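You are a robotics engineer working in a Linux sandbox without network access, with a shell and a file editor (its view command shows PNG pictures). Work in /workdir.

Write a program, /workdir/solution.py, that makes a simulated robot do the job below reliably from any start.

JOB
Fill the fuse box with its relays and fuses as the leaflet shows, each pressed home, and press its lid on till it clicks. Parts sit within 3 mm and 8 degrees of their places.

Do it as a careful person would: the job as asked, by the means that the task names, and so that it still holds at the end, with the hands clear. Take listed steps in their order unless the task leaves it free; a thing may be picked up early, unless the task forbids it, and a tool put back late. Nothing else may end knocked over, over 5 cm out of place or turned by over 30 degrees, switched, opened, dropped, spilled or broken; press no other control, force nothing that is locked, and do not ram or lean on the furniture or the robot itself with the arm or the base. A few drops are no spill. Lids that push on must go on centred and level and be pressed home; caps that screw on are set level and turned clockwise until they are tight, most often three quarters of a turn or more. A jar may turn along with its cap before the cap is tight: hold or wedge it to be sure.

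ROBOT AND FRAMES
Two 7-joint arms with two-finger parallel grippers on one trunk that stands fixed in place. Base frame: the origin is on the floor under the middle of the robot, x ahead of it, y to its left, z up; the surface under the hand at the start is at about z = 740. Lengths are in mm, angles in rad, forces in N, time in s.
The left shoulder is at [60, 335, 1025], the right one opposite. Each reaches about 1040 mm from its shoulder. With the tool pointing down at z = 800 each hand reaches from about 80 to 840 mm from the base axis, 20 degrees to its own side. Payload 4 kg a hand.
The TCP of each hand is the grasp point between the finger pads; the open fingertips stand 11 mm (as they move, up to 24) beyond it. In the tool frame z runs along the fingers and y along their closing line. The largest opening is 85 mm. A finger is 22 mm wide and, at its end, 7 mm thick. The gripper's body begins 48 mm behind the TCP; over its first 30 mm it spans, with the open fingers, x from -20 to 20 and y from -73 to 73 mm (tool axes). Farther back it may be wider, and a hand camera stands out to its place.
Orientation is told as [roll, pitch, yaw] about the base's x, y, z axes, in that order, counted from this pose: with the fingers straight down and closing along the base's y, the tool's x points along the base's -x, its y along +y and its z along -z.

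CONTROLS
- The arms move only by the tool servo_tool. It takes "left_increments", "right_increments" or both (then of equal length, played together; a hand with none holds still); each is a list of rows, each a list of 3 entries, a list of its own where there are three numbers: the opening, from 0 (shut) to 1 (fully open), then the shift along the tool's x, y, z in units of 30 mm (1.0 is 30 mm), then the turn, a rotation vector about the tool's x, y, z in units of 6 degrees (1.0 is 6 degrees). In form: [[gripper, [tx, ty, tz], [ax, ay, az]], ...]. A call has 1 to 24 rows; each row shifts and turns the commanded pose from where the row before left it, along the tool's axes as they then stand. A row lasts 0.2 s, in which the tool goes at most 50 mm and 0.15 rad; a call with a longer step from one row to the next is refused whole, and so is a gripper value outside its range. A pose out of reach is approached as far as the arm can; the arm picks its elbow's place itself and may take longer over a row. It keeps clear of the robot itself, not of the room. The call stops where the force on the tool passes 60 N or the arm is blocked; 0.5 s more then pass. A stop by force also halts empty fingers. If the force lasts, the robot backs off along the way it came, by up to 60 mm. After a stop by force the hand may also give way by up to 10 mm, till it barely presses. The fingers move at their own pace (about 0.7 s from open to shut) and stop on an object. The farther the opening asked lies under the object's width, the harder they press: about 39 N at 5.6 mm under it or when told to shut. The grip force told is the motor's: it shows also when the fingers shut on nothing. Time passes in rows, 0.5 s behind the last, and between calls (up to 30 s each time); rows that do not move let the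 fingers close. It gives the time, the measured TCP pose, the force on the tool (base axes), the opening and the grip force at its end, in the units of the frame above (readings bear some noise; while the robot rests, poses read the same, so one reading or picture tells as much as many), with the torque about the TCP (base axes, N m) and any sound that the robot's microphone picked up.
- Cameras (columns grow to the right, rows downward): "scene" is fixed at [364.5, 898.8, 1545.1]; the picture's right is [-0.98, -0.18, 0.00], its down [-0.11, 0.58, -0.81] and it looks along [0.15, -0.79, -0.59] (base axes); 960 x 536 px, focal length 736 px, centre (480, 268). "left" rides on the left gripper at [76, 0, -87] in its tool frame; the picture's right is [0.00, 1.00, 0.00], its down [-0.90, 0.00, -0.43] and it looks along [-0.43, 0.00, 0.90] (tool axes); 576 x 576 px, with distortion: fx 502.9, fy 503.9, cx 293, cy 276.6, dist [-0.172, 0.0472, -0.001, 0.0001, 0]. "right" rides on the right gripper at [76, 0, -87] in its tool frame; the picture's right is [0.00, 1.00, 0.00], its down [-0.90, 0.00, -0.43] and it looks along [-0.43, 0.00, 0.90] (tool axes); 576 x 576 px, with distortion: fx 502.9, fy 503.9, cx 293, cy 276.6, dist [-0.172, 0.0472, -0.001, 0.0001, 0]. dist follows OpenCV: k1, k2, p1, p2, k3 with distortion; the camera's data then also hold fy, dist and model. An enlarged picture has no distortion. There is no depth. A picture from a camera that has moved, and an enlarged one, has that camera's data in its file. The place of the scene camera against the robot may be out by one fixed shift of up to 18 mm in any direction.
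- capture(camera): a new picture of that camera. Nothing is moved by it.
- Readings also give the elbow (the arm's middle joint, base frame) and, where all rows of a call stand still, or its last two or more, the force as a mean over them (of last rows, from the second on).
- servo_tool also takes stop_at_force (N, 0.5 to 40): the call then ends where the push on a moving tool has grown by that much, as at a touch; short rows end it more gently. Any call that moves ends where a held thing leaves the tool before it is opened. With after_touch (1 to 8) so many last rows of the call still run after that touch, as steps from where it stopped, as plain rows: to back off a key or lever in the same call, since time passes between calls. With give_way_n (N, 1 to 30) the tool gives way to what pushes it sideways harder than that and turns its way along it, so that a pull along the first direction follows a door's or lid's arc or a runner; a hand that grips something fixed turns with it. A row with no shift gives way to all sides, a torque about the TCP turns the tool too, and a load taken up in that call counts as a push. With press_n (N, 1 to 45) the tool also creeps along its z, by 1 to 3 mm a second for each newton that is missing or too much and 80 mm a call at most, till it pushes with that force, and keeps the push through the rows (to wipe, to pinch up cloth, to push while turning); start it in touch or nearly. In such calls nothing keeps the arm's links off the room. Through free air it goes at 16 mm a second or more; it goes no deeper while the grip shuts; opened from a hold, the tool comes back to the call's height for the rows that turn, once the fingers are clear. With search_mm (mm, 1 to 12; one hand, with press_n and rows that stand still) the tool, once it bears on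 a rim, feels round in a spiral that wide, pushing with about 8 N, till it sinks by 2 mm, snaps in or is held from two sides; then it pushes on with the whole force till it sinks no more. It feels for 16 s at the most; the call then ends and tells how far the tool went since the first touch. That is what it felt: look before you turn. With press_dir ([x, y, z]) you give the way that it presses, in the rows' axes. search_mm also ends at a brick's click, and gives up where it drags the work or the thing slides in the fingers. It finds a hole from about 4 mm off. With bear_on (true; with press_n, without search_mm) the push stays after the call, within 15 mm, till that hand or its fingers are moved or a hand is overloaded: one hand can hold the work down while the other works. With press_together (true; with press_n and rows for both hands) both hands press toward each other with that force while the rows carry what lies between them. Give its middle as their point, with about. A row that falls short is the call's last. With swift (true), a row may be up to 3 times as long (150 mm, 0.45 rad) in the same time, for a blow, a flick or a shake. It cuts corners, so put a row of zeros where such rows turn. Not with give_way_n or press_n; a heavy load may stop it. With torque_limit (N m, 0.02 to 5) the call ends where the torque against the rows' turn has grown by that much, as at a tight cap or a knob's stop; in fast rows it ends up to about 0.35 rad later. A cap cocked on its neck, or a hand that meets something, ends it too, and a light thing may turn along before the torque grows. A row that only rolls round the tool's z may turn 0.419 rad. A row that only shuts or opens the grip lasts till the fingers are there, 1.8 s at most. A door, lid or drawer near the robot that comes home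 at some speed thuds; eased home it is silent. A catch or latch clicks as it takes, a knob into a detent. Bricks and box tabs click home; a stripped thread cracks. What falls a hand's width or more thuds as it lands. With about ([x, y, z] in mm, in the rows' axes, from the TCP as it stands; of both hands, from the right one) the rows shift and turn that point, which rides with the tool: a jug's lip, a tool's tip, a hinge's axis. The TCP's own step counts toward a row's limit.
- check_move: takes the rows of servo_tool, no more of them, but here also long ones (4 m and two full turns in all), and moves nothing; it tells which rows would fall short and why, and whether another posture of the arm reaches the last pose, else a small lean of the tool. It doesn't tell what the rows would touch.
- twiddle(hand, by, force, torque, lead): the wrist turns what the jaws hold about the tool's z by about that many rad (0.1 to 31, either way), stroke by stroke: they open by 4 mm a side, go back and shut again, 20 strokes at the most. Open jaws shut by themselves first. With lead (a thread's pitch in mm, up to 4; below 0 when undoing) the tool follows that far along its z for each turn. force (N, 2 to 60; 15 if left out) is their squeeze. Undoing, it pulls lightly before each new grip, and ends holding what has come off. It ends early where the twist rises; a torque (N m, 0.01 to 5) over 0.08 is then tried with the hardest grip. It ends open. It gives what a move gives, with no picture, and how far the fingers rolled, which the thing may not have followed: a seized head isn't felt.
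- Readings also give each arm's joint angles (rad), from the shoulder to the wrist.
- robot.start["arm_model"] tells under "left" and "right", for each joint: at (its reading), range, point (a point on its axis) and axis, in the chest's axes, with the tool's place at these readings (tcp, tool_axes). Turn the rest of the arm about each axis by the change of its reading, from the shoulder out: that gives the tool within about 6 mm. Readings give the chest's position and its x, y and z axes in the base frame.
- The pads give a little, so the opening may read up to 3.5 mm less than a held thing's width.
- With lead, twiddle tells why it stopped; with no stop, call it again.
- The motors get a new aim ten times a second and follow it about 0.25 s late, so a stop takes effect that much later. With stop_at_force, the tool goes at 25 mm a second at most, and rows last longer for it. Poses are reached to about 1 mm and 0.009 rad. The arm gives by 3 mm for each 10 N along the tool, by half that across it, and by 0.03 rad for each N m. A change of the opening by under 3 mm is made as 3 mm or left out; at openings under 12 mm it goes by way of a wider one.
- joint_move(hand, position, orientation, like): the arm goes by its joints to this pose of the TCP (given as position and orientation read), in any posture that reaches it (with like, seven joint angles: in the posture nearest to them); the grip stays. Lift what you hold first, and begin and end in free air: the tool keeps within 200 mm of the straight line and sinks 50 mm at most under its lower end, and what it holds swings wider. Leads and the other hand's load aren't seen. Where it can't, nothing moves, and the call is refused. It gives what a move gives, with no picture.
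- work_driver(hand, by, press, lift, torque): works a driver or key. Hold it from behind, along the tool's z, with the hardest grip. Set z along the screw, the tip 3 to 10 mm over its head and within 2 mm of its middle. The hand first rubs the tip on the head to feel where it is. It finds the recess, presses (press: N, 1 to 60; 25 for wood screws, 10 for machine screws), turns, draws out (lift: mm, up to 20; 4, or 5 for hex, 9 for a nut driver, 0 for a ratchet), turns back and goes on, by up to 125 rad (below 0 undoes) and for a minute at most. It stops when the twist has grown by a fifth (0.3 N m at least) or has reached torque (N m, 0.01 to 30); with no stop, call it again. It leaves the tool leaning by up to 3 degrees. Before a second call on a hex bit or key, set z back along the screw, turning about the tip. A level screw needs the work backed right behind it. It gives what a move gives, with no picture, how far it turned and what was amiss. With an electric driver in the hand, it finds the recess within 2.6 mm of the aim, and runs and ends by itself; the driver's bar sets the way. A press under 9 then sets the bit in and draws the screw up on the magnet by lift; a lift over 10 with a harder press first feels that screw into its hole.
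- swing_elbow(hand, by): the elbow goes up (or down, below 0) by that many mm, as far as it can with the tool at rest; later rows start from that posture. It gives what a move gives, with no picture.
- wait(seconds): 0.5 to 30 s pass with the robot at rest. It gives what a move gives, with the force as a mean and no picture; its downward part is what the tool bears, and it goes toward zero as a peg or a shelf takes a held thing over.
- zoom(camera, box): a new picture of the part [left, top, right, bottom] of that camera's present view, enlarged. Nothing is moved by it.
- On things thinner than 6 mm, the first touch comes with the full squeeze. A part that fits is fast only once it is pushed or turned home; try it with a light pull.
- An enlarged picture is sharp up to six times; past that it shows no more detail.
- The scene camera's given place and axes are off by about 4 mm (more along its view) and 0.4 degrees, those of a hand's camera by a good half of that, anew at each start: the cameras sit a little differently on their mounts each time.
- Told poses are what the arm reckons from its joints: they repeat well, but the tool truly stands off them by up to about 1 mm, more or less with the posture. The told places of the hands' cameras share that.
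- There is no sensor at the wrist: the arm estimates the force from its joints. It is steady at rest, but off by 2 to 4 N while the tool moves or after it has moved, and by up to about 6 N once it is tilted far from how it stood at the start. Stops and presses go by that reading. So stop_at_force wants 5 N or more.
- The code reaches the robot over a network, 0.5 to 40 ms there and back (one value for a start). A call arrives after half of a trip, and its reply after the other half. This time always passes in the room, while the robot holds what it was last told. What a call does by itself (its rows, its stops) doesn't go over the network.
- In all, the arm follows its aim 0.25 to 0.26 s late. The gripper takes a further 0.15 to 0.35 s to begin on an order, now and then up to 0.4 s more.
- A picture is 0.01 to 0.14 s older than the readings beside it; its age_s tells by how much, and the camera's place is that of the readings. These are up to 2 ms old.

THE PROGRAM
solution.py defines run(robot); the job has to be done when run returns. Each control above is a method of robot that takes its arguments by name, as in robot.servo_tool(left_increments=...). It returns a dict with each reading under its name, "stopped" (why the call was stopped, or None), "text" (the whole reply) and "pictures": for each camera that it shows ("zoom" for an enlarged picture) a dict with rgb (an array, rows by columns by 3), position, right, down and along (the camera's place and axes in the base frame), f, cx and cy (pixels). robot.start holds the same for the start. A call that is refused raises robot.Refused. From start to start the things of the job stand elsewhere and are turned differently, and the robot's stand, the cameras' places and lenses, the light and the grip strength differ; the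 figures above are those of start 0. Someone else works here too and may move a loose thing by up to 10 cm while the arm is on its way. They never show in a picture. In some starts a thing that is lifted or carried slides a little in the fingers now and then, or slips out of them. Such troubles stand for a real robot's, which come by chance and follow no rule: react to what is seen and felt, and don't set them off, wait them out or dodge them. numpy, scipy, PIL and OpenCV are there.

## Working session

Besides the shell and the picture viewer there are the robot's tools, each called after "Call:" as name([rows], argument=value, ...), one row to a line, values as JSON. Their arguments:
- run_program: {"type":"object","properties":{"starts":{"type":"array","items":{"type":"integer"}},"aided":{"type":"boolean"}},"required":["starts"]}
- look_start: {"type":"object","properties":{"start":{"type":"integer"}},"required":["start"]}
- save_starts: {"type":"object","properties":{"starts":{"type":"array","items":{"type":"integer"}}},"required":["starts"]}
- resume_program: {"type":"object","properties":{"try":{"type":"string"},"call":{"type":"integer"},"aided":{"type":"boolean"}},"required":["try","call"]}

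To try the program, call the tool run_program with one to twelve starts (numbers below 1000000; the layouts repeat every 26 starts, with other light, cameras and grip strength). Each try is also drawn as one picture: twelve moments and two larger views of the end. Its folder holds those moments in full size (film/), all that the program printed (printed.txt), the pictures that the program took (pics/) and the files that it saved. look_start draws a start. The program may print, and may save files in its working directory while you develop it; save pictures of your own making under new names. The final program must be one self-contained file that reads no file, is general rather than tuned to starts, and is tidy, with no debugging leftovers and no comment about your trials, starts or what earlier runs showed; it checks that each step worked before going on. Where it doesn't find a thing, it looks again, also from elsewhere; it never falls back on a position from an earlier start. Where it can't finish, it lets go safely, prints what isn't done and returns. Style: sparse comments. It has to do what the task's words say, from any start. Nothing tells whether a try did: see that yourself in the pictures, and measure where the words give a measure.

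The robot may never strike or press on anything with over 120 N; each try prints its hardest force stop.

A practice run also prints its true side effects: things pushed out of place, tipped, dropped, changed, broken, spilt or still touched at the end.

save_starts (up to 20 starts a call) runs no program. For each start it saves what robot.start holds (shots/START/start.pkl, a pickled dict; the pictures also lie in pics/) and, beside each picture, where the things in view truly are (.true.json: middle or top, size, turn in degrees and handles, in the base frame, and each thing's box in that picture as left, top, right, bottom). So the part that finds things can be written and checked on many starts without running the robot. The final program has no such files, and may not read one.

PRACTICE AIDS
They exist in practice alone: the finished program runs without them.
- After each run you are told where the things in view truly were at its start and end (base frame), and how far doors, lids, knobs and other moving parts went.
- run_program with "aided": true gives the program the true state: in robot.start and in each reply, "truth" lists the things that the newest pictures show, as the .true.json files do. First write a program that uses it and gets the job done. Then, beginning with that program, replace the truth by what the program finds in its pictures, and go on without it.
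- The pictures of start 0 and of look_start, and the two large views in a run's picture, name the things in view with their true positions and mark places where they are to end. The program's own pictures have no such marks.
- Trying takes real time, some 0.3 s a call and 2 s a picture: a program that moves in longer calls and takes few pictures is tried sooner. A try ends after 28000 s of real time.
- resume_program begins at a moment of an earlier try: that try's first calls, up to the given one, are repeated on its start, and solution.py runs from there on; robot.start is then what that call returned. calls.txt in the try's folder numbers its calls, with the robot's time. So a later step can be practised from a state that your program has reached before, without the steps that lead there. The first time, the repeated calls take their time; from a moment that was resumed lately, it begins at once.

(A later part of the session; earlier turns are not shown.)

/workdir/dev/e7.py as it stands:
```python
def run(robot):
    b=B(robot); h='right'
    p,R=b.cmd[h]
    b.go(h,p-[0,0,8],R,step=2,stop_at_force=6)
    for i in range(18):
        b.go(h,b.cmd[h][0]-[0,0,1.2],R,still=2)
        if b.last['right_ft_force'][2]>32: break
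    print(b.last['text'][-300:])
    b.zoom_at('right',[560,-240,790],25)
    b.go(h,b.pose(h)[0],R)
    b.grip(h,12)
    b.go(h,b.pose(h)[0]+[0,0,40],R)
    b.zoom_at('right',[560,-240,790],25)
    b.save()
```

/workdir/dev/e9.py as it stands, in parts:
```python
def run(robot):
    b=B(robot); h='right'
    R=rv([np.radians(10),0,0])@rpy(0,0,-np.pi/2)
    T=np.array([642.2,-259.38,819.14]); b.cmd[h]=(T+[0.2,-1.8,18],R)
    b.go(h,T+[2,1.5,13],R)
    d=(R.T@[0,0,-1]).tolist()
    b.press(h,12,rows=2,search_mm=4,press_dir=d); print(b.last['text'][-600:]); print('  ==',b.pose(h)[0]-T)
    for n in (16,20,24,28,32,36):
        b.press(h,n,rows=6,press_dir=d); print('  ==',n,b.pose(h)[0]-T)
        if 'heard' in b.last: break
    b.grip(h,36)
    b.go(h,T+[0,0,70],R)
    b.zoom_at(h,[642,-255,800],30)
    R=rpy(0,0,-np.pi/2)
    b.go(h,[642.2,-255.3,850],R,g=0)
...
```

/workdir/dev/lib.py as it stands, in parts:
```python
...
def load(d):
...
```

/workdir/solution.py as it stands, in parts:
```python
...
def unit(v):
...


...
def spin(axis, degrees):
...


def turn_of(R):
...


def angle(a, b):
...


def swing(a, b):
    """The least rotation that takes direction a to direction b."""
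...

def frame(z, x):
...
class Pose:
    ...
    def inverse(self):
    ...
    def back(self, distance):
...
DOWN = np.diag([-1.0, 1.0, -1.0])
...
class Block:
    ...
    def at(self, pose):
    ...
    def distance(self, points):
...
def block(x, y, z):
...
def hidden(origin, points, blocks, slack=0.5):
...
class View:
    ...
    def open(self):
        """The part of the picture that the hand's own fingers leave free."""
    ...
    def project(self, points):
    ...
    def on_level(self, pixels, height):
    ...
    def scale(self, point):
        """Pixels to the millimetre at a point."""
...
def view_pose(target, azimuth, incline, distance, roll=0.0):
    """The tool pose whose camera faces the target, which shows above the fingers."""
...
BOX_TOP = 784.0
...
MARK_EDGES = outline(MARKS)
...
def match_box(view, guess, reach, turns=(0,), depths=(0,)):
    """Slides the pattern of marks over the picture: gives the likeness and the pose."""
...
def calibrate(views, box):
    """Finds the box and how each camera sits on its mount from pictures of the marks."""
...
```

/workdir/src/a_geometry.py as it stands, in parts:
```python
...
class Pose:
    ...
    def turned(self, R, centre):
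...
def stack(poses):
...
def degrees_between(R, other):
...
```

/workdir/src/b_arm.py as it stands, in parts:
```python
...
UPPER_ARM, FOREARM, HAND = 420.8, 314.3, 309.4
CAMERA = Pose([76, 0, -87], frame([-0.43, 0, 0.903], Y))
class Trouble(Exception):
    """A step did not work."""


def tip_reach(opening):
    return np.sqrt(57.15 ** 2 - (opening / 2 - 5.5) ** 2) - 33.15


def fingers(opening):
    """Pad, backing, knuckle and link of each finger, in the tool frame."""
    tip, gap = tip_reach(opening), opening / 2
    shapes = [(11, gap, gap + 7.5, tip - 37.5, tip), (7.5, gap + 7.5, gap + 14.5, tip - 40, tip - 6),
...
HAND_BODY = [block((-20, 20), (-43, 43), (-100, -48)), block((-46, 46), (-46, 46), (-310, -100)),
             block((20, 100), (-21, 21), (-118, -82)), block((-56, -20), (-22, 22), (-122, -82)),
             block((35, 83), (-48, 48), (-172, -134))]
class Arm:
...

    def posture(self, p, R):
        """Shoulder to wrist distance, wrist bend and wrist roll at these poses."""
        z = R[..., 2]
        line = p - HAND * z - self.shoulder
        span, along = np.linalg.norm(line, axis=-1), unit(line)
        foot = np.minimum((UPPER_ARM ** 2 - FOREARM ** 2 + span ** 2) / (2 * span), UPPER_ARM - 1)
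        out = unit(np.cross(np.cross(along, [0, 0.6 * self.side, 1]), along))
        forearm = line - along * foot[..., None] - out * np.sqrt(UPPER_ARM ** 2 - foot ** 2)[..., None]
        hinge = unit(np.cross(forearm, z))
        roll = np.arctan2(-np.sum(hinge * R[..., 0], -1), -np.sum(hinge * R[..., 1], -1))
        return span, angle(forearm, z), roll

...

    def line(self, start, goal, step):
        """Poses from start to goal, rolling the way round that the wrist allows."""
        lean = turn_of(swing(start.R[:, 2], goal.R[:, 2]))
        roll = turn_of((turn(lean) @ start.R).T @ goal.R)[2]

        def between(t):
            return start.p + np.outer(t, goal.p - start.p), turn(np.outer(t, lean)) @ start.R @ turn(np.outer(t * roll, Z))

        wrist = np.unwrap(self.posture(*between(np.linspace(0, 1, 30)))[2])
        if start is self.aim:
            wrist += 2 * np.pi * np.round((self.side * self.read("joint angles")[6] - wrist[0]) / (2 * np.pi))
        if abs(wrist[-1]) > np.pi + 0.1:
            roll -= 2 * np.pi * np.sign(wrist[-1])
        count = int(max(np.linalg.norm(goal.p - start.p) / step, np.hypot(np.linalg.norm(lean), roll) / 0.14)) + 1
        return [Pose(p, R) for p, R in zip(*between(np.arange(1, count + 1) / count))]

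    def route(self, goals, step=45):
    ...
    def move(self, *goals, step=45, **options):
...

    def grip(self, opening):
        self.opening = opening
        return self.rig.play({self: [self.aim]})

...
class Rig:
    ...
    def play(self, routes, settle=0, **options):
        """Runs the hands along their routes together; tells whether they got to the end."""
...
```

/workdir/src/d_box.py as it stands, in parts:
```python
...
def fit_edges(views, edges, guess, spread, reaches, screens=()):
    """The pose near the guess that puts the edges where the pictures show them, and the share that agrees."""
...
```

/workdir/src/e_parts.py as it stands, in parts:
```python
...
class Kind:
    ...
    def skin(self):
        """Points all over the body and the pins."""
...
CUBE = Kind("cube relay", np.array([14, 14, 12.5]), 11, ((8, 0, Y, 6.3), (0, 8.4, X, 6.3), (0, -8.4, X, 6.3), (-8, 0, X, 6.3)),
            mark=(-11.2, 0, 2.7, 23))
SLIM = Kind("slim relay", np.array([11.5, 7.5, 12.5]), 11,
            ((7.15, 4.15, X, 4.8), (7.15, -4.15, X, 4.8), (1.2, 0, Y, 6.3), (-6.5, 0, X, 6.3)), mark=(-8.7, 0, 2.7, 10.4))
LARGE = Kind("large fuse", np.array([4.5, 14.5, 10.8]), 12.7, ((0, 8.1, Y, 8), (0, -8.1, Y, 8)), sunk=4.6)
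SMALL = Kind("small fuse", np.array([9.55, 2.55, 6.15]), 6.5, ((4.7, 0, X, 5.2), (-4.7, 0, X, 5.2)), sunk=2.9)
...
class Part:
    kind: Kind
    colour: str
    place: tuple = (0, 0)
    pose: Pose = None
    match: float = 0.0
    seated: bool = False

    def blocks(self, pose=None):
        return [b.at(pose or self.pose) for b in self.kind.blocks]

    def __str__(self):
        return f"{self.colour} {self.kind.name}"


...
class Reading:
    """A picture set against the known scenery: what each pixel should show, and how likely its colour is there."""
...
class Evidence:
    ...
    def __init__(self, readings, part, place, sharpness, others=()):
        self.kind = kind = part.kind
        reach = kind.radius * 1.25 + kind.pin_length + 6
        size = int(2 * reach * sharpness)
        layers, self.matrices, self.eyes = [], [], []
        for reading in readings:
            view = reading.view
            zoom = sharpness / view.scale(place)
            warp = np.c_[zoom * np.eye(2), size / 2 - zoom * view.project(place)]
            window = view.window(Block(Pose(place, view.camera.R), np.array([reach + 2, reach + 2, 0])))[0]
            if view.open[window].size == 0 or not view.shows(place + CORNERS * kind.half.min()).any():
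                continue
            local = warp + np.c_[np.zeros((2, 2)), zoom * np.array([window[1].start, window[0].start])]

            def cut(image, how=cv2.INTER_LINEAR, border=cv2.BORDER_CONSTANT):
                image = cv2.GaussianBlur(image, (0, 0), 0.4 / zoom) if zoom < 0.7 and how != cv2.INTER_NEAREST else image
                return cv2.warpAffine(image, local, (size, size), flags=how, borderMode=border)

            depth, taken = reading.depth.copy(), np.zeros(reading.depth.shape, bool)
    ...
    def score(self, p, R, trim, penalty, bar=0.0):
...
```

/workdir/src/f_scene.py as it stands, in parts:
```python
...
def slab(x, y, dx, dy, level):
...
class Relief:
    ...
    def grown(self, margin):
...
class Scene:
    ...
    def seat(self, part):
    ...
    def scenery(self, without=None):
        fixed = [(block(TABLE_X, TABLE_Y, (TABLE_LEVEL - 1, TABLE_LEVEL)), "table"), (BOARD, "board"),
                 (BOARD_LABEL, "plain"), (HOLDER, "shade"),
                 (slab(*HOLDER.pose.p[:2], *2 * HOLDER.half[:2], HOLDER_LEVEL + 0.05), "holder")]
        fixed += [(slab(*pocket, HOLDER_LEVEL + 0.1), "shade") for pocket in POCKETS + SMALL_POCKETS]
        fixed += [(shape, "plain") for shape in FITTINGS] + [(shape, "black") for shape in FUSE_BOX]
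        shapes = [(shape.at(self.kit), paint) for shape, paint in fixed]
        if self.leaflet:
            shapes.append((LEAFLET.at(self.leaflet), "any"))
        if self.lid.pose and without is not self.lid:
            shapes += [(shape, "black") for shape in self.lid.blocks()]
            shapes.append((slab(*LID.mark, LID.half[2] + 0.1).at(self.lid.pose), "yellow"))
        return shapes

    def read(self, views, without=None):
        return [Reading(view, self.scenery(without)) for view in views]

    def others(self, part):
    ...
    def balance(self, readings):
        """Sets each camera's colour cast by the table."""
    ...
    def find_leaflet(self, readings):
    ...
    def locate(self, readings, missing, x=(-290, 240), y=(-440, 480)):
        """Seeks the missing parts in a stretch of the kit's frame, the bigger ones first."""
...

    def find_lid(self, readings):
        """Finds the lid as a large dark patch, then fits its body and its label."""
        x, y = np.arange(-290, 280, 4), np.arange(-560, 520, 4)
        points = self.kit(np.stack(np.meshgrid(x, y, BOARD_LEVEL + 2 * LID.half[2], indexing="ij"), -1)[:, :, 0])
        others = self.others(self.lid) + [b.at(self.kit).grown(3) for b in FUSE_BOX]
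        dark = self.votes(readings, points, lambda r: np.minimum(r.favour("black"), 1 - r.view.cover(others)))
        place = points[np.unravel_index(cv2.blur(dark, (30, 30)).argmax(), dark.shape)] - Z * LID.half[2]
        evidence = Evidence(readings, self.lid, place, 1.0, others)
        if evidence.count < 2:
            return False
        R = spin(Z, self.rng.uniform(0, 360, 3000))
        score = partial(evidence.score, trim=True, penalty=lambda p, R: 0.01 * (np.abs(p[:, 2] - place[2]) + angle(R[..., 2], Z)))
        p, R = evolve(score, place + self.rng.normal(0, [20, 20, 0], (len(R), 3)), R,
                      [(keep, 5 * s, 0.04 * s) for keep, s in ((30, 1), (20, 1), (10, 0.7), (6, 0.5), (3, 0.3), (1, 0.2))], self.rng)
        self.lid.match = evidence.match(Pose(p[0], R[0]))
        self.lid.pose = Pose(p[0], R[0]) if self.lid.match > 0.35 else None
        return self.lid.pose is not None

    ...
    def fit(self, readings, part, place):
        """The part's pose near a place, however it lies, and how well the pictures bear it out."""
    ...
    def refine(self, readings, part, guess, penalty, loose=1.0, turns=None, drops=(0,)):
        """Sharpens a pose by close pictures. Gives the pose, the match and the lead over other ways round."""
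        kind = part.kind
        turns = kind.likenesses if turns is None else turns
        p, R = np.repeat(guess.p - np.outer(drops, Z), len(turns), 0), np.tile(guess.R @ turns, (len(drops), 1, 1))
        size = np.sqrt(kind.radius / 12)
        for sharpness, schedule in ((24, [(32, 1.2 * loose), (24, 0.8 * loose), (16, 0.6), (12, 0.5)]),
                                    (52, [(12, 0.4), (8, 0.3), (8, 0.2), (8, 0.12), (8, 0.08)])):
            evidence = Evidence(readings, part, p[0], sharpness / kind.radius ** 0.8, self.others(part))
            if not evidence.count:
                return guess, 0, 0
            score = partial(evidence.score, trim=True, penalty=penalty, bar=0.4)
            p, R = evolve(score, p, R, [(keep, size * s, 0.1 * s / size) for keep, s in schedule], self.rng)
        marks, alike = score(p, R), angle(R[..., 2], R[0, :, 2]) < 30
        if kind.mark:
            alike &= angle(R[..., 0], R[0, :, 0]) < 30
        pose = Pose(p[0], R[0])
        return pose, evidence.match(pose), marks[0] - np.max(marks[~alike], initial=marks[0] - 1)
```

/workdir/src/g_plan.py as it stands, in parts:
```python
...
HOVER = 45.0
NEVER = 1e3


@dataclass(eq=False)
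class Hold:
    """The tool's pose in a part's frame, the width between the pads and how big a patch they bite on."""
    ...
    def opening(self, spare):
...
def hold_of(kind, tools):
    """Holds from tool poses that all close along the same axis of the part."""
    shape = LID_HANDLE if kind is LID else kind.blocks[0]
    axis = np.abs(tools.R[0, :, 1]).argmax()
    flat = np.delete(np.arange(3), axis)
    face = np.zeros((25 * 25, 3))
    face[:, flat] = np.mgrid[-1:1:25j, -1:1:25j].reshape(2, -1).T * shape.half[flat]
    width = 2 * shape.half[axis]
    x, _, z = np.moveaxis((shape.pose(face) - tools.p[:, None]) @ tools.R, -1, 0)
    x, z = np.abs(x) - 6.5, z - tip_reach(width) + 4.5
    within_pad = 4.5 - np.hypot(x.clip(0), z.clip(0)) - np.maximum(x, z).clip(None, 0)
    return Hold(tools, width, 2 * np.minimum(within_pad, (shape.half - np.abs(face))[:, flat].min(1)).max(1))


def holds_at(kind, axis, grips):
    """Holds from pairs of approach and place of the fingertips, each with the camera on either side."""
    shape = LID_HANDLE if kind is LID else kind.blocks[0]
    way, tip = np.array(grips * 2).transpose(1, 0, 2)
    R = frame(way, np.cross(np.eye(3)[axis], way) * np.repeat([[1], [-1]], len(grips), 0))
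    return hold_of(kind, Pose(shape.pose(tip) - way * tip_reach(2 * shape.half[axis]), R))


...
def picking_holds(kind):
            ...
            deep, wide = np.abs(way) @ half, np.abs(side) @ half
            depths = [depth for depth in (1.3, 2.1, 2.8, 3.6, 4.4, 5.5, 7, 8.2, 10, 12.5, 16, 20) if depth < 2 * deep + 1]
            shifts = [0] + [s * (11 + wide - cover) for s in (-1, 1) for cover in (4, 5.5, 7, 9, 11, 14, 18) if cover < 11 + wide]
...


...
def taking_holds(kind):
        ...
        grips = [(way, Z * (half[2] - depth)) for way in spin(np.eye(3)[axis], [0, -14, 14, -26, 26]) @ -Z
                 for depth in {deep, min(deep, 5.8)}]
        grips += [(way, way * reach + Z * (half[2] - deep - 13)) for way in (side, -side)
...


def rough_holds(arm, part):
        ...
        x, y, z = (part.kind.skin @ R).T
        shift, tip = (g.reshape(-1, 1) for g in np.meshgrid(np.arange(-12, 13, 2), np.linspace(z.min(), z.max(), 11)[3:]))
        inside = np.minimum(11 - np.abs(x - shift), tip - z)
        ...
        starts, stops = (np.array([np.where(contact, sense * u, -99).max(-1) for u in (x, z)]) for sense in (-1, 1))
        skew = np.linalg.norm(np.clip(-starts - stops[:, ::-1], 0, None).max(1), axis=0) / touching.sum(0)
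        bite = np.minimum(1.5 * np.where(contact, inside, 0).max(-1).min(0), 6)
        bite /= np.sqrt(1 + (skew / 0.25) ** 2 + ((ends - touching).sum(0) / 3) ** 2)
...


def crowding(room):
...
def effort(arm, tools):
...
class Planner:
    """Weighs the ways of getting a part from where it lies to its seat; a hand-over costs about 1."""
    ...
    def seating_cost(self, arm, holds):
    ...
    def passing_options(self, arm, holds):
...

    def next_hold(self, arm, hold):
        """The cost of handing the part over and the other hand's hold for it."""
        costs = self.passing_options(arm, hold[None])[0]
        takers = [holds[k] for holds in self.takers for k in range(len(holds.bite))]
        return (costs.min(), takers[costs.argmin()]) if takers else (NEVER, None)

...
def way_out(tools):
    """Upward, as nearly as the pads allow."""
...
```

View /workdir/view/a.png

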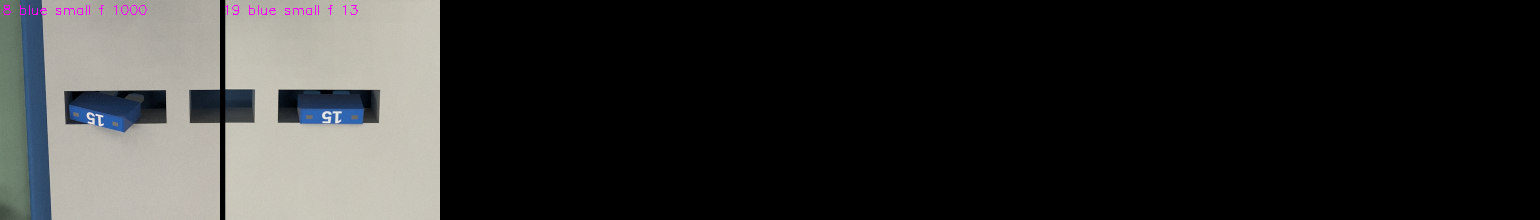

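```bash
cd /workdir; python - <<'E'
p='src/g_plan.py'; s=open(p).read()
s=s.replace("np.linspace(z.min(), z.max(), 11)[3:]))","z.min() + DEPTHS[DEPTHS < np.ptp(z) + 1]))")
s=s.replace("depths = [depth for depth in (1.3, 2.1, 2.8, 3.6, 4.4, 5.5, 7, 8.2, 10, 12.5, 16, 20) if depth < 2 * deep + 1]","depths = DEPTHS[DEPTHS < 2 * deep + 1]")
s=s.replace("NEVER = 1e3\n","NEVER = 1e3\nDEPTHS = np.array([1.3, 2.1, 2.8, 3.6, 4.4, 5.5, 7, 8.2, 10, 12.5, 16, 20])\n")
s=s.replace("/ touching.sum(0)\n","/ touching.sum(0).clip(1)\n")
s=s.replace("for depth in {deep, min(deep, 5.8)}]","for depth in (deep, 0.78 * deep, 0.58 * deep)]")
s=s.replace('''def holds_at(kind''','''def settled(kind, tool):
    """The hold once the pads lie flat on the part."""
    axis = np.eye(3)[np.abs(tool.R[:2, 1]).argmax()]
    tool = tool.turned(swing(tool.R[:, 1], axis * np.sign(axis @ tool.R[:, 1])), np.zeros(3))
    return hold_of(kind, (tool + -axis * (axis @ tool.p))[None])[0]


def holds_at(kind''')
s=s.replace("2 * np.minimum(within_pad, (shape.half - np.abs(face))[:, flat].min(1)).max(1))","2 * np.minimum(within_pad, (shape.half - np.abs(face))[:, flat].min(1)).max(1).clip(0.1))")
open(p,'w').write(s)
p='src/f_scene.py'; s=open(p).read()
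s=s.replace('''    def read(self, views, without=None):
        return [Reading(view, self.scenery(without)) for view in views]''','''    def read(self, views, without=None, hand=()):
        return [Reading(view, self.scenery(without) + [(shape, "shade") for shape in hand]) for view in views]''')
s=s.replace('''        fixed += [(shape, "plain") for shape in FITTINGS] + [(shape, "black") for shape in FUSE_BOX]
        shapes = [(shape.at(self.kit), paint) for shape, paint in fixed]
''','''        fixed += [(shape, "plain") for shape in FITTINGS]
        shapes = [(shape.at(self.kit), paint) for shape, paint in fixed] + [(shape.at(self.box), "black") for shape in FUSE_BOX]
''')
s=s.replace('''        kind = part.kind
        turns = kind.likenesses if turns is None else turns
''','''        kind = part.kind
        turns = kind.likenesses if turns is None else turns

        def alike(R, other):
            return (angle(R[..., 2], other[:, 2]) < 40) & ((angle(R[..., 0], other[:, 0]) < 40) | (not kind.mark))

        def cost(p, R):
            return penalty(p, R) + min(part.lead, 0.06) * ~alike(R, guess.R)

''')
s=s.replace("trim=True, penalty=penalty, bar=0.4)","trim=True, penalty=cost, bar=0.4)")
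s=s.replace('''        marks, alike = score(p, R), angle(R[..., 2], R[0, :, 2]) < 30
        if kind.mark:
            alike &= angle(R[..., 0], R[0, :, 0]) < 30
        pose = Pose(p[0], R[0])
        return pose, evidence.match(pose), marks[0] - np.max(marks[~alike], initial=marks[0] - 1)''','''        marks, pose = score(p, R), Pose(p[0], R[0])
        return pose, evidence.match(pose), marks[0] - np.max(marks[~alike(R, pose.R)], initial=marks[0] - 0.1)''')
open(p,'w').write(s)
p='src/e_parts.py'; s=open(p).read()
s=s.replace('''    match: float = 0.0
    seated''','''    match: float = 0.0
    lead: float = 0.0
    seated''')
open(p,'w').write(s)
p='src/b_arm.py'; s=open(p).read()
s=s.replace('''    def posture(self, p, R):''','''    def hand(self):
        return fingers(self.width) + HAND_BODY

    def posture(self, p, R):''')
s=s.replace('''    def line(self, start, goal, step):''','''    def within_reach(self, pose):
        wrist = pose.back(HAND).p - self.shoulder
        return pose + unit(wrist * [1, 1, 0]) * min(712 - np.linalg.norm(wrist), 0)

    def line(self, start, goal, step):''')
open(p,'w').write(s)
E
cat > src/h_job.py <<'E'


# ---------------------------------------------------------------- the job

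CRUISE = BOX_TOP + 85
# Survey views: place in the kit's frame, azimuth, incline and distance.
SURVEY = {"right": [(0, 0, 0, 18.5, 190), (-90, -100, 0, 20, 350), (70, -80, 0, 28, 350), (30, -250, 0, 15, 340),
                    (0, 0, -90, 18.5, 190), (60, -140, 180, 3, 350), (60, 90, 180, 3, 340), (40, 70, 90, 25, 330),
                    (-90, 100, 90, 28, 340), (0, 0, 90, 30, 200)],
          "left": [(-110, 240, 0, 22, 350), (70, 250, 0, 30, 350), (0, 30, -30, 42, 270), (70, 290, 180, 5, 330),
                   (-70, 210, 180, 18, 330), (60, 230, -80, 25, 330), (-100, 220, -80, 25, 330), (0, 30, -90, 30, 290),
                   (0, 30, -60, 30, 240)]}


def between_pads(tool, guess, slack):
    """A cost for poses of a held part that the pads would not allow."""
    closing = tool.R[:, 1]

    def penalty(p, R):
        misses = np.array([np.degrees(np.arccos(np.abs(closing @ R)[:, :2].max(1).clip(0, 1))) / 1.5,
                           (p - tool.p) @ closing / slack, np.linalg.norm(p - guess.p, axis=1) / 3])
        return 0.01 * np.sum(misses ** 2 / (1 + np.abs(misses)), 0)
    return penalty


class Job:
    def __init__(self, robot):
        self.rig = Rig(robot)
        self.arms = (self.rig.left, self.rig.right)
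        self.scene = None
        self.holder = self.load = self.hold = None
        self.rough = False

    def other(self, arm):
        return self.arms[arm is self.arms[0]]

    # ---- moving

    def shapes(self, arm):
        shapes = fingers(max(arm.width, arm.opening)) + HAND_BODY
        if arm is self.holder:
            corners = np.vstack([b.corners() for b in self.load.blocks(self.hold.tool.inverse())])
            shapes.append(block(*np.c_[corners.min(0), corners.max(0)]))
        return shapes

    def room(self, arm, tools):
        other, shapes = self.other(arm), self.shapes(arm)
        room = gap(self.shapes(other), shapes, other.pose.inverse() @ tools)
        return np.minimum(room, self.scene.room(tools, shapes, 0, self.load)) if self.scene else room

    def travel(self, arm, goal, settle=0):
        """Takes the hand to a pose by the first of several ways that is clear."""
        def raised(pose):
            return arm.within_reach(pose + Z * max(CRUISE - pose.p[2], 0))

        for _ in range(3):
            start, near = arm.aim, np.linalg.norm(goal.p - arm.aim.p) < 150
            aside = Pose([420, 200 * arm.side, 960], goal.R)
            ways = [[], [start.back(40), goal.back(40)]] * near + [[raised(start), raised(goal)],
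                                                                    [raised(start.back(60)), aside, raised(goal.back(60))]]
            rooms = [self.room(arm, stack([start] + arm.route(way + [goal], 12))) for way in ways]
            way = ways[np.argmax([min(room.min() + 1 - min(room[0], room[-1], 14), 0) for room in rooms])]
            if arm.move(*way, goal, settle=settle):
                return
            DEBUG("   travel stopped", arm.name, self.rig.state["stopped"], goal.p, arm.pose.p, np.array(arm.posture(goal.p, goal.R)), arm.read("joint angles"))
            self.check_load()
            if self.rig.state["stopped"]:
                arm.move(arm.within_reach(arm.aim.back(25) + Z * 25))
            elif self.change_posture(arm, goal):
                continue
        raise Trouble(f"the {arm.name} hand does not get there")

    def change_posture(self, arm, goal):
        """Goes by the joints to a pose over the goal, where a straight way runs into a joint's limit."""
        above = arm.within_reach(Pose([min(goal.p[0], 520), goal.p[1], 960], goal.R))
        arm.move(arm.within_reach(Pose([min(arm.aim.p[0], 520), arm.aim.p[1], 960], arm.aim.R)))
        return arm.swing_to(above)

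    def park(self, arm):
        if np.linalg.norm(arm.aim.p[:2] - [380, 400 * arm.side]) > 5:
            self.travel(arm, Pose([380, 400 * arm.side, 930], spin(Z, -90 * arm.side) @ DOWN))

    def check_load(self):
        """Follows the held part, and tells when it has gone from the fingers."""
        if self.holder:
            part = self.load
            part.pose = self.holder.pose @ self.hold.tool.inverse()
            if not self.grips(self.holder, self.hold, self.rough):
                self.holder = self.load = None
                raise Lost(part)

    @staticmethod
    def grips(arm, hold, rough=False):
        return arm.width > 1 and (rough or -4.5 < arm.width - hold.width < 1.5)

    # ---- looking

    def look_from(self, arm, place, azimuth, incline, distance, rolls=(0, 45, -45, 90, -90, 180)):
        poses = stack([view_pose(place, azimuth, incline, distance, roll) for roll in rolls])
        cost = effort(arm, poses) + np.abs(rolls) / 400 + NEVER * (self.room(arm, poses) < 20)
        if cost.min() >= NEVER:
            return []
        try:
            self.travel(arm, poses[cost.argmin()], settle=2)
        except Trouble:
            return []
        return [arm.look()]

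    def find_box(self):
        arm = self.rig.right
        self.park(self.rig.left)
        for place in (None, (620, -150), (620, 50), (620, -350), (480, -150)):
            for view in self.look_from(arm, np.r_[place, BOX_TOP], 0, 18, 360) if place else [arm.look()]:
                below = view.on_level(view.centre * [1, 0.8], BOX_TOP) if place else [620, -150, BOX_TOP]
                likeness, box = match_box(view, Pose(below), 200, range(-12, 13, 3))
                DEBUG("box", likeness, box.p)
                if likeness > 0.4:
                    return box
        raise Trouble("the fuse box is not in sight")

    def tour(self, kit):
        views = []
        for arm in self.arms[::-1]:
            self.park(self.other(arm))
            for k, (x, y, *way) in enumerate(SURVEY[arm.name]):
                rolled = {"rolls": (90, -90, -135)} if arm is self.rig.left and k == 8 else {}
                views += self.look_from(arm, kit([x, y, -14]), *way, **rolled)
        return views

    def survey(self):
        kit = self.find_box()
        views = self.tour(kit)
        self.scene = scene = Scene(calibrate(views, kit))
        scene.balance(scene.read(views[::3]))
        readings = scene.read(views)
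        scene.find_leaflet(readings)
        scene.find_lid(readings)
        scene.locate(scene.read(views), scene.parts)

    def search(self, part):
        """Looks for a part about the place where it was last, then everywhere."""
        scene, place = self.scene, np.r_[part.pose.p[:2], BOX_TOP - 30] if part.pose else None
        part.pose, part.lead = None, 0
        if place is not None:
            arm = min(self.arms, key=lambda arm: np.linalg.norm(place - arm.shoulder))
            self.park(self.other(arm))
            home = np.degrees(np.arctan2(*(place - arm.shoulder)[1::-1]))
            views = [view for way in ((home, 35, 330), (home + 70, 28, 330), (home + 180, 8, 330), (home - 70, 28, 330), (home, 12, 280))
                     for view in self.look_from(arm, place, *way)]
            x, y, _ = scene.kit.inverse()(place)
            scene.find(views, part, (max(x - 135, -350), x + 135), (y - 135, y + 135))
        if not part.pose:
            scene.find(self.tour(scene.kit), part)
        DEBUG("  search", part, part.pose and part.pose.p, part.match)
        if not part.pose:
            raise Trouble(f"the {part} is not in sight")

    def close_looks(self, arm, part, final, way):
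        """Two enlarged pictures of the part from different sides, ending near the pose that the hand is to take."""
        centre, arm.opening = part.pose.p, 85
        orbits = [(0, 0)] + list(itertools.product(range(0, 360, 45), (22, 42)))
        poses = stack([(final + way * rise).turned(spin(final.R @ spin(Z, azimuth) @ X, degrees), centre)
                       for rise in (40, 65, 100) for azimuth, degrees in orbits])
        eyes = (poses @ CAMERA).p
        screens = [shape for shape, _ in self.scene.scenery(part)] + self.scene.others(part) + self.held_by(arm)
        screens = [shape for shape in screens if shape.distance(centre) < 90]
        points = part.pose(part.kind.skin[::9])
        cost = (effort(arm, poses) + 3 * crowding(self.room(arm, poses) / 5) + np.linalg.norm(poses.p - final.p, axis=1) / 250
                + degrees_between(poses.R, final.R) / 100 + (angle(eyes - centre, Z) / 70) ** 4
                + [3 * hidden(eye, points, screens, 1.5).mean() for eye in eyes])
        rays = eyes - centre
        pairs = cost[:, None] + 1.3 * cost + 3 * (1 - angle(rays[:, None], rays) / 45).clip(0)
        if pairs.min() >= NEVER:
            raise Trouble(f"there is no close view of the {part}")
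        views = []
        for k in np.unravel_index(pairs.argmin(), pairs.shape):
            self.travel(arm, poses[k], settle=2)
            views.append(arm.look(centre, part.kind.radius * 1.3 + part.kind.pin_length + 8))
        return views

    def held_by(self, looker):
        return [shape.at(self.holder.pose) for shape in self.holder.hand()] if self.holder not in (None, looker) else []

    def study(self, arm, part, final):
        """Measures a lying part from close by."""
        scene = self.scene
        readings = scene.read(self.close_looks(arm, part, final, way_out(final)), part)
        penalty = partial(scene.unrest, part.kind)
        pose, match, lead = scene.refine(readings, part, part.pose, penalty, drops=(0, 3))
        SHOW("study", readings, part, part.pose, pose, match, lead)
        if match < 0.45:
            other, _ = scene.fit(readings, part, part.pose.p)
            if other:
                pose, match, lead = max((pose, match, lead), scene.refine(readings, part, other, penalty), key=lambda r: r[1])
                SHOW("restudy", readings, part, part.pose, pose, match, lead)
        if match < 0.3:
            raise Lost(part)
        part.pose, part.match, part.lead = pose, match, lead

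    def study_load(self, final):
        """The free hand measures the part that the other one holds."""
        part, looker = self.load, self.other(self.holder)
        views = self.close_looks(looker, part, final, -final.R[:, 2])
        self.check_load()
        readings = self.scene.read(views, part, self.held_by(looker))
        pose, match, lead = self.scene.refine(readings, part, part.pose, between_pads(self.holder.pose, part.pose, 1.2), 1.5)
        SHOW("held", readings, part, part.pose, pose, match, lead)
        if match < 0.2:
            self.rough = True
            raise Trouble(f"the {part} does not sit in the fingers as it should")
        part.pose, part.lead = pose, lead
        self.hold = settled(part.kind, pose.inverse() @ self.holder.pose)

    # ---- handling

    def pick_up(self, part, tries):
        planner = Planner(self.scene, self.arms, part)
        shunned = partial(self.shunned, tries)
        pick = planner.pick(shunned)
        for _ in range(3):
            if not pick.arm:
                raise Stuck(f"there is no room to take the {part}")
            arm, planned = pick.arm, part.pose @ pick.hold.tool
            self.park(self.other(arm))
            self.study(arm, part, planned)
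            pick = planner.pick(lambda hand, tools: shunned(hand, tools) + (hand is not arm)
                                + degrees_between(tools.R, planned.R) / 200)
            if pick.arm is arm and degrees_between((part.pose @ pick.hold.tool).R, planned.R) < 50:
                break
        if not pick.arm:
            raise Stuck(f"there is no room to take the {part}")
        arm, final = pick.arm, part.pose @ pick.hold.tool
        DEBUG("  pick", arm.name, round(pick.cost, 1), "rough" * pick.rough, "w", pick.hold.width, "bite", pick.hold.bite.round(1), "spare", pick.spare, "tilt", angle(final.R[:, 2], -Z).round())
        tries.append((arm, final))
        self.park(self.other(arm))
        self.grasp(arm, part, final, way_out(final), pick.hold, pick.spare, pick.rough)
        if not arm.move(arm.aim + 18 * way_out(final), step=4, stop_at_force=25):
            self.check_load()
            self.release(way_out(final))
            raise Trouble(f"the {part} does not come free")
        arm.move(arm.within_reach(arm.aim + Z * 35))
        self.check_load()

    @staticmethod
    def shunned(tries, arm, tools):
        """A cost for holds like those that have failed."""
        return sum(1.5 * (hand is arm) * np.exp(-(degrees_between(tools.R, pose.R) / 20) ** 2 - np.sum((tools.p - pose.p) ** 2, 1) / 16)
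                   for hand, pose in tries)

    def grasp(self, arm, part, final, way, hold, spare, rough=False):
        """Closes a hand on the part; where it does not grip, the hand draws back."""
        arm.opening = hold.opening(spare)
        self.travel(arm, final + 28 * way)
        arm.grip(arm.opening)
        arm.move(final + 8 * way, final, step=5, settle=1, stop_at_force=8)
        short = np.linalg.norm(arm.pose.p - final.p)
        force = arm.read("ft_force")
        if short < 1.5 + 0.2 * hold.bite:
            reached = arm.pose
            arm.grip(0)
            DEBUG("   grasp", "short", round(short, 1), "F", force, arm.read("ft_force"), "width", arm.width, "of", hold.width)
            if self.grips(arm, hold, rough):
                tool = part.pose.inverse() @ reached
                self.holder, self.load, self.rough = arm, part, rough
                self.hold = Hold(tool, hold.width, hold.bite) if rough else settled(part.kind, tool)
                return
            arm.grip(hold.opening(spare))
        DEBUG("   grasp failed", "short", round(short, 1), "F", force, self.rig.state["stopped"])
        arm.move(arm.within_reach(final + 35 * way))
        raise Trouble(f"the fingers did not close on the {part}")

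    def release(self, way, spare=3.5):
        arm, self.holder, self.load = self.holder, None, None
        arm.grip(self.hold.opening(spare))
        arm.move(arm.aim + 15 * way, arm.within_reach(arm.aim + 45 * way), step=15)

    def meeting(self, taker, take):
        """Where the part is to be for both hands to get at it."""
        giver, a, b = self.holder, self.hold.tool.R[:, 2], take.R[:, 2]
        upright = frame(-Z, -giver.side * Y) @ frame(a + b, a - b).T
        x, z, yaw, pitch, lean = np.array(list(itertools.product((410, 460), (835, 870, 910), range(-40, 41, 20), (-15, 0, 15, 30),
                                                                 (-15, 0, 15))), float).T
        poses = Pose(np.c_[x, 0 * x, z], spin(Z, yaw) @ spin(Y, -pitch) @ spin(X, lean) @ upright)
        cost = (x + z) / 200 + (yaw / 60) ** 2 + (pitch / 40) ** 2 + (lean / 40) ** 2
        for arm, tools in ((giver, poses @ self.hold.tool), (taker, poses @ take), (taker, poses @ take.back(50))):
            cost += 2 * effort(arm, tools) + crowding(self.scene.room(tools, fingers(60) + HAND_BODY, 0, self.load) / 10)
        if cost.min() >= NEVER:
            self.rough = True
            raise Trouble("the hands cannot meet")
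        return poses[cost.argmin()]

    def present(self, take):
        """Shows the part to the free hand, which comes at it from the side given."""
        looker = self.other(self.holder)
        goal = self.meeting(looker, take) @ self.hold.tool
        if np.linalg.norm(goal.p - self.holder.aim.p) > 1 or degrees_between(goal.R, self.holder.aim.R) > 1:
            looker.move(looker.aim.back(60)) if np.linalg.norm(looker.aim.p - goal.p) < 150 else None
            if np.linalg.norm(goal.p - self.holder.aim.p) > 100 or degrees_between(goal.R, self.holder.aim.R) > 45:
                self.park(looker)
            self.travel(self.holder, goal)
        self.check_load()
        self.study_load(self.load.pose @ take)

    def hand_over(self, planner):
        giver, taker, part = self.holder, self.other(self.holder), self.load
        cost, take = planner.next_hold(giver, self.hold)
        for _ in range(3):
            self.present(take.tool)
            planned = self.holder.pose.inverse() @ taker.pose
            cost, take = planner.next_hold(giver, self.hold, (giver.pose @ planned).R.T @ part.pose.R)
            final = part.pose @ take.tool
            if cost > planner.DETOUR:
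                return
            if effort(taker, final) < 1 and degrees_between(final.R, taker.pose.R) < 70:
                break
        DEBUG("  hand over to", taker.name, round(cost, 1), "w", take.width, "bite", take.bite.round(1), "giver bite", self.hold.bite.round(1))
        given = self.hold
        spare = next(s for s in (6, 4.5, 3.5) if s == 3.5 or gap(given.hand(0), take.hand(s), (given.tool.inverse() @ take.tool)[None]) > 1.5)
        self.grasp(taker, part, final, -final.R[:, 2], take, spare)
        giver.grip(given.opening(3.5))
        giver.move(giver.aim.back(15), giver.aim.back(60), step=15)
        self.check_load()

    def put_down(self):
        """Lays the part on a free spot of the table that both hands reach."""
        arm, part, scene = self.holder, self.load, self.scene
        self.park(self.other(arm))
        self.check_load()
        up = part.pose.R[:, np.abs(part.pose.R[2]).argmax()]
        level = swing(up * np.sign(up[2]), Z)
        level = np.eye(3) if self.rough or angle(level @ arm.pose.R[:, 2], -Z) > 40 else level
        level = swing(arm.pose.R[:, 2], -Z) if angle(level @ arm.pose.R[:, 2], -Z) > 51 else level
        x, y, yaw = np.array(list(itertools.product(range(340, 461, 20), range(-160, 161, 20), range(0, 360, 30))), float).T
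        R = spin(Z, yaw) @ level @ part.pose.R
        lowest = min((part.kind.skin @ R[0, 2]).min(), min((b.corners() @ R[0, 2]).min() for b in
                                                           (f.at(self.hold.tool) for f in fingers(arm.width))))
        poses = Pose(np.c_[x, y, 0 * x + scene.kit.p[2] + TABLE_LEVEL - lowest], R)
        apart = np.min([shape.distance(poses.p) for shape in scene.others(part) + [BOARD.at(scene.kit)]], 0)
        tools = poses @ self.hold.tool
        cost = (effort(arm, tools) + (75 - apart).clip(0) / 10 + np.hypot(x - 420, y - 40) / 300
                + 0.5 * R[:, 1, 2] + degrees_between(tools.R, arm.pose.R) / 400)
        goal = tools[cost.argmin()]
        DEBUG("  put down", goal.p, apart[cost.argmin()].round())
        self.travel(arm, goal + Z * 25)
        self.check_load()
        arm.move(goal + Z * 0.5, step=3, stop_at_force=6)
        self.check_load()
        self.release(Z, 6)
        part.lead = 0

    def measure_box(self, arm):
        scene = self.scene
        screens = [shape.grown(1) for part in scene.parts + [scene.lid] if part.pose for shape in part.blocks()]
        view = arm.look()
        box, share = fit_edges([view], MARK_EDGES, scene.box, [1.2, 1.2, 0.8, 0.002, 0.002, 0.008], (2, 1.4, 0.9), screens)
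        DEBUG("   box", (scene.kit.inverse() @ box).p, turn_of(scene.kit.R.T @ box.R) * 1e3, round(share, 2))
        if share > 0.12:
            scene.box = box

    def check_hold(self):
        """Whether the holding hand's own camera sees the part where it should be."""
        arm, part = self.holder, self.load
        readings = self.scene.read([arm.look(part.pose.p, part.kind.radius * 1.3 + part.kind.pin_length)], part)
        pose, match, lead = self.scene.refine(readings, part, part.pose, between_pads(arm.pose, part.pose, 0.4), turns=np.eye(3)[None])
        SHOW("own", readings, part, part.pose, pose, match, lead)

    def insert(self):
        arm, part, scene = self.holder, self.load, self.scene
        kind = part.kind
        self.park(self.other(arm))
        self.travel(arm, scene.seat(part) @ self.hold.tool + Z * HOVER, settle=2)
        self.check_load()
        self.measure_box(arm)
        self.check_hold()
        home, travel = scene.seat(part) @ self.hold.tool, kind.pin_length + kind.sunk
        down = {"press_dir": (home.R.T @ -Z).tolist()}
        arm.move(home + Z * (travel + 4), step=10, settle=1)
        self.rig.heard = False
        arm.move(home, step=1.5, stop_at_force=8)
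        height = arm.pose.p[2] - home.p[2]
        DEBUG("   touch", round(height, 1), "of", travel, arm.read("ft_force"), (arm.pose.p - home.p)[:2])
        if height > travel - 2 and not self.rig.heard:
            self.rig.play({arm: [arm.aim] * 2}, press_n=12, search_mm=4, **down)
            arm.aim = arm.pose
            height = arm.pose.p[2] - home.p[2]
            DEBUG("   search", round(height, 1), arm.read("ft_force"), (arm.pose.p - home.p)[:2], self.rig.state["stopped"])
        self.check_load()
        if height < travel - 2 or self.rig.heard:
            arm.move(arm.aim + Z * -(height + 20), step=2, stop_at_force=32)
            DEBUG("   push", round(arm.pose.p[2] - home.p[2], 1), arm.read("ft_force"), self.rig.heard, self.rig.state["stopped"])
        if self.rig.heard:
            self.release(Z, 3)
            part.pose, part.seated = scene.seat(part), True
            return
        arm.move(arm.within_reach(home + Z * HOVER), step=8)
        self.check_load()
        self.rough = True
        raise Trouble(f"the {part} did not go in")

    def advance(self, part, tries):
        """Takes the next step with a part."""
        if not self.holder:
            return self.pick_up(part, tries)
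        planner = Planner(self.scene, self.arms, part)
        costs = [planner.DETOUR, planner.seating_cost(self.holder, self.hold[None])[0], planner.next_hold(self.holder, self.hold)[0]]
        step = 0 if self.rough else np.argmin(costs)
        DEBUG("  costs", np.round(costs, 1))
        (self.put_down, self.insert, partial(self.hand_over, planner))[step]()

    def install(self, part):
        tries, lost = [], not part.pose
        for _ in range(24):
            try:
                if lost:
                    lost = False
                    self.search(part)
                self.advance(part, tries)
            except Stuck as trouble:
                DEBUG("  STUCK", trouble)
                return
            except Trouble as trouble:
                DEBUG("  TROUBLE", repr(trouble), self.rig.state["time"])
                lost = isinstance(trouble, Lost) or not part.pose
            if part.seated:
                return

    def fill(self):
        scene = self.scene
        for kind in (CUBE, SLIM, LARGE, SMALL):
            todo = [part for part in scene.parts if part.kind is kind]
            while todo:
                costs = []
                for part in todo:
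                    costs.append(Planner(scene, self.arms, part).pick().cost if part.pose else 50)
                    if costs[-1] < 4.5:
                        break
                part = todo.pop(np.argmin(costs))
                DEBUG(part, part.pose and part.pose.p, "t", self.rig.state["time"])
                self.install(part)
                if self.holder:
                    self.put_down()


def run(robot):
    job = Job(robot)
    job.survey()
    job.fill()
    for arm in job.arms:
        job.park(arm)
    left = [str(part) for part in job.scene.parts if not part.seated]
    if left:
        print("Not done:", ", ".join(left))
E
python - <<'E'
p='/workdir/src/b_arm.py'; s=open(p).read()
s=s.replace('''    """A step did not work."""
''','''    """A step did not work."""


class Lost(Trouble):
    """A part is not where it was."""


class Stuck(Trouble):
    """The fingers cannot get at a part."""
''')
s=s.replace('''    def grip(self, opening):''','''    def swing_to(self, pose):
        try:
            self.rig.state = self.rig.robot.joint_move(hand=self.name, position=pose.p.tolist(),
                                                       orientation=Rotation.from_matrix(pose.R @ DOWN).as_euler("xyz").tolist())
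        except self.rig.robot.Refused:
            return False
        self.aim = self.pose
        return True

    def grip(self, opening):''')
open(p,'w').write(s)
p='/workdir/src/g_plan.py'; s=open(p).read()
s=s.replace('''    def next_hold(self, arm, hold):
        """The cost of handing the part over and the other hand's hold for it."""
        costs = self.passing_options(arm, hold[None])[0]
        takers = [holds[k] for holds in self.takers for k in range(len(holds.bite))]
        return (costs.min(), takers[costs.argmin()]) if takers else (NEVER, None)''','''    def next_hold(self, arm, hold, like=None):
        """The cost of handing the part over and the other hand's hold for it, if given, turned much like this."""
        costs = self.passing_options(arm, hold[None])[0]
        takers = [holds[k] for holds in self.takers for k in range(len(holds.bite))]
        if not takers:
            return NEVER, None
        k = np.argmin(costs + [0 if like is None else degrees_between(take.tool.R, like) / 200 for take in takers])
        return costs[k], takers[k]''')
open(p,'w').write(s)
p='/workdir/src/h_job.py'; s=open(p).read()
s=s.replace('''            planned = self.holder.pose.inverse() @ taker.pose
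            cost, take = planner.next_hold(giver, self.hold, (giver.pose @ planned).R.T @ part.pose.R)''','''            cost, take = planner.next_hold(giver, self.hold, part.pose.R.T @ taker.pose.R)''')
s=s.replace("[[], [start.back(40), goal.back(40)]] * near","[[], [start.back(40), goal.back(40)]] * bool(near)")
open(p,'w').write(s)
p='/workdir/src/f_scene.py'; s=open(p).read()
s=s.replace('''    def find_lid(self''','''    def find(self, views, part, *stretch):
        if part is self.lid:
            self.find_lid(self.read(views))
        elif len(views) > 1:
            self.locate(self.read(views), [other for other in self.parts if not other.pose], *stretch)

    def find_lid(self''')
open(p,'w').write(s)
E
cat > dev/dbg.py <<'E'


import pickle, time, sys
np.set_printoptions(precision=2, suppress=True, linewidth=220, legacy='1.25')
OUT = None
def DEBUG(*a):
    print(*a, file=OUT or sys.stdout, flush=True)
SNAPS, CROPS, JOB = [], [], None
EDGES = [(i, j) for i in range(8) for j in range(i) if bin(i ^ j).count('1') == 1]
def dbg_crop(v, c, r, size, blocks, cols):
    px = v.project(c); k = size / (2 * r * v.scale(c)); off = (px + .5) * k - size / 2
    src = cv2.GaussianBlur(v.rgb, (0, 0), 0.4 / k) if k < .7 else v.rgb
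    im = cv2.warpAffine(src, np.array([[k, 0, k * .5 - .5 - off[0]], [0, k, k * .5 - .5 - off[1]]]), (size, size))
    im = ((im / 255) ** 0.8 * 255).astype(np.uint8)
    for b, col in zip(blocks, cols):
        q = (v.project(b.corners()) + .5) * k - .5 - off
        for i, j in EDGES: cv2.line(im, tuple((q[i] * 16).astype(int)), tuple((q[j] * 16).astype(int)), col, 1, cv2.LINE_AA, 4)
    return im
def SHOW(tag, readings, part, guess, pose, match, lead):
    R = min((pose.R @ t for t in part.kind.likenesses), key=lambda R: degrees_between(R, guess.R))
    ref = JOB.holder.pose.R if JOB and JOB.holder else np.eye(3)
    DEBUG(f"   #{len(SNAPS)} {tag} shift", (pose.p - guess.p) @ ref, "turn", np.degrees(turn_of(R @ guess.R.T)) @ ref, "flip", int(degrees_between(R, pose.R)), f"match {match:.2f} lead {lead:.3f}")
    pk = lambda P: P and (P.p, P.R)
    sc = JOB.scene
    SNAPS.append(dict(tag=tag, part=(sc.parts + [sc.lid]).index(part), guess=pk(guess), pose=pk(pose), lead=part.lead, kit=pk(sc.kit), box=pk(sc.box), leaflet=pk(sc.leaflet),
        poses=[pk(p.pose) for p in sc.parts + [sc.lid]], holder=JOB.holder and (JOB.holder.name, pk(JOB.holder.pose), JOB.holder.width),
        arms={a.name: (a.mount_error, a.cast) for a in JOB.arms}, views=[r.view.meta for r in readings]))
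    for r in readings:
        blocks = part.blocks(pose)[:1] + ([slab(*part.kind.mark, part.kind.half[2]).at(pose)] if part.kind.mark else [part.blocks(pose)[1]])
        im = dbg_crop(r.view, pose.p, part.kind.radius * 1.15 + part.kind.pin_length * .6, 200, blocks, [(255, 0, 255), (0, 255, 255)])
        cv2.putText(im, f"{len(SNAPS)-1} {tag} {match:.2f}", (2, 12), 0, .45, (255, 255, 0), 1); CROPS.append(im)
def dbg_save():
    pickle.dump(SNAPS, open('snaps.pkl', 'wb'))
    for n in range(0, len(CROPS), 48):
        ims = CROPS[n:n + 48]; ims = ims + [ims[0] * 0] * (-len(ims) % 8)
        cv2.imwrite(f'crops{n // 48}.jpg', np.vstack([np.hstack(ims[i:i + 8]) for i in range(0, len(ims), 8)])[..., ::-1], [1, 92])
E
cat > dev/main.py <<'E'


_look, _init, _run, ZOOMS = Arm.look, Job.__init__, run, [0]
def look(self, *a):
    v = _look(self, *a); v.meta = dict(n=ZOOMS[0], arm=self.name, f=v.f, centre=v.centre, tool=(v.tool.p, v.tool.R), width=self.width); ZOOMS[0] += 1
    return v
Arm.look = look
def init(self, robot):
    global JOB; _init(self, robot); JOB = self
Job.__init__ = init
def run(robot):
    global OUT; OUT = open('debug.txt', 'w')
    import traceback
    try: _run(robot)
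    except Exception: DEBUG(traceback.format_exc()); print('CRASH')
    DEBUG('END', JOB.rig.state['time'], 'cpu', time.process_time())
    dbg_save()
E
cat > dev/mk.sh <<'E'
cd /workdir; cat src/*.py dev/dbg.py dev/main.py > solution.py; python -c "import ast;ast.parse(open('solution.py').read())"; python -m pyflakes solution.py 2>/dev/null | head
E
bash dev/mk.sh
```

```text
(no output)
```

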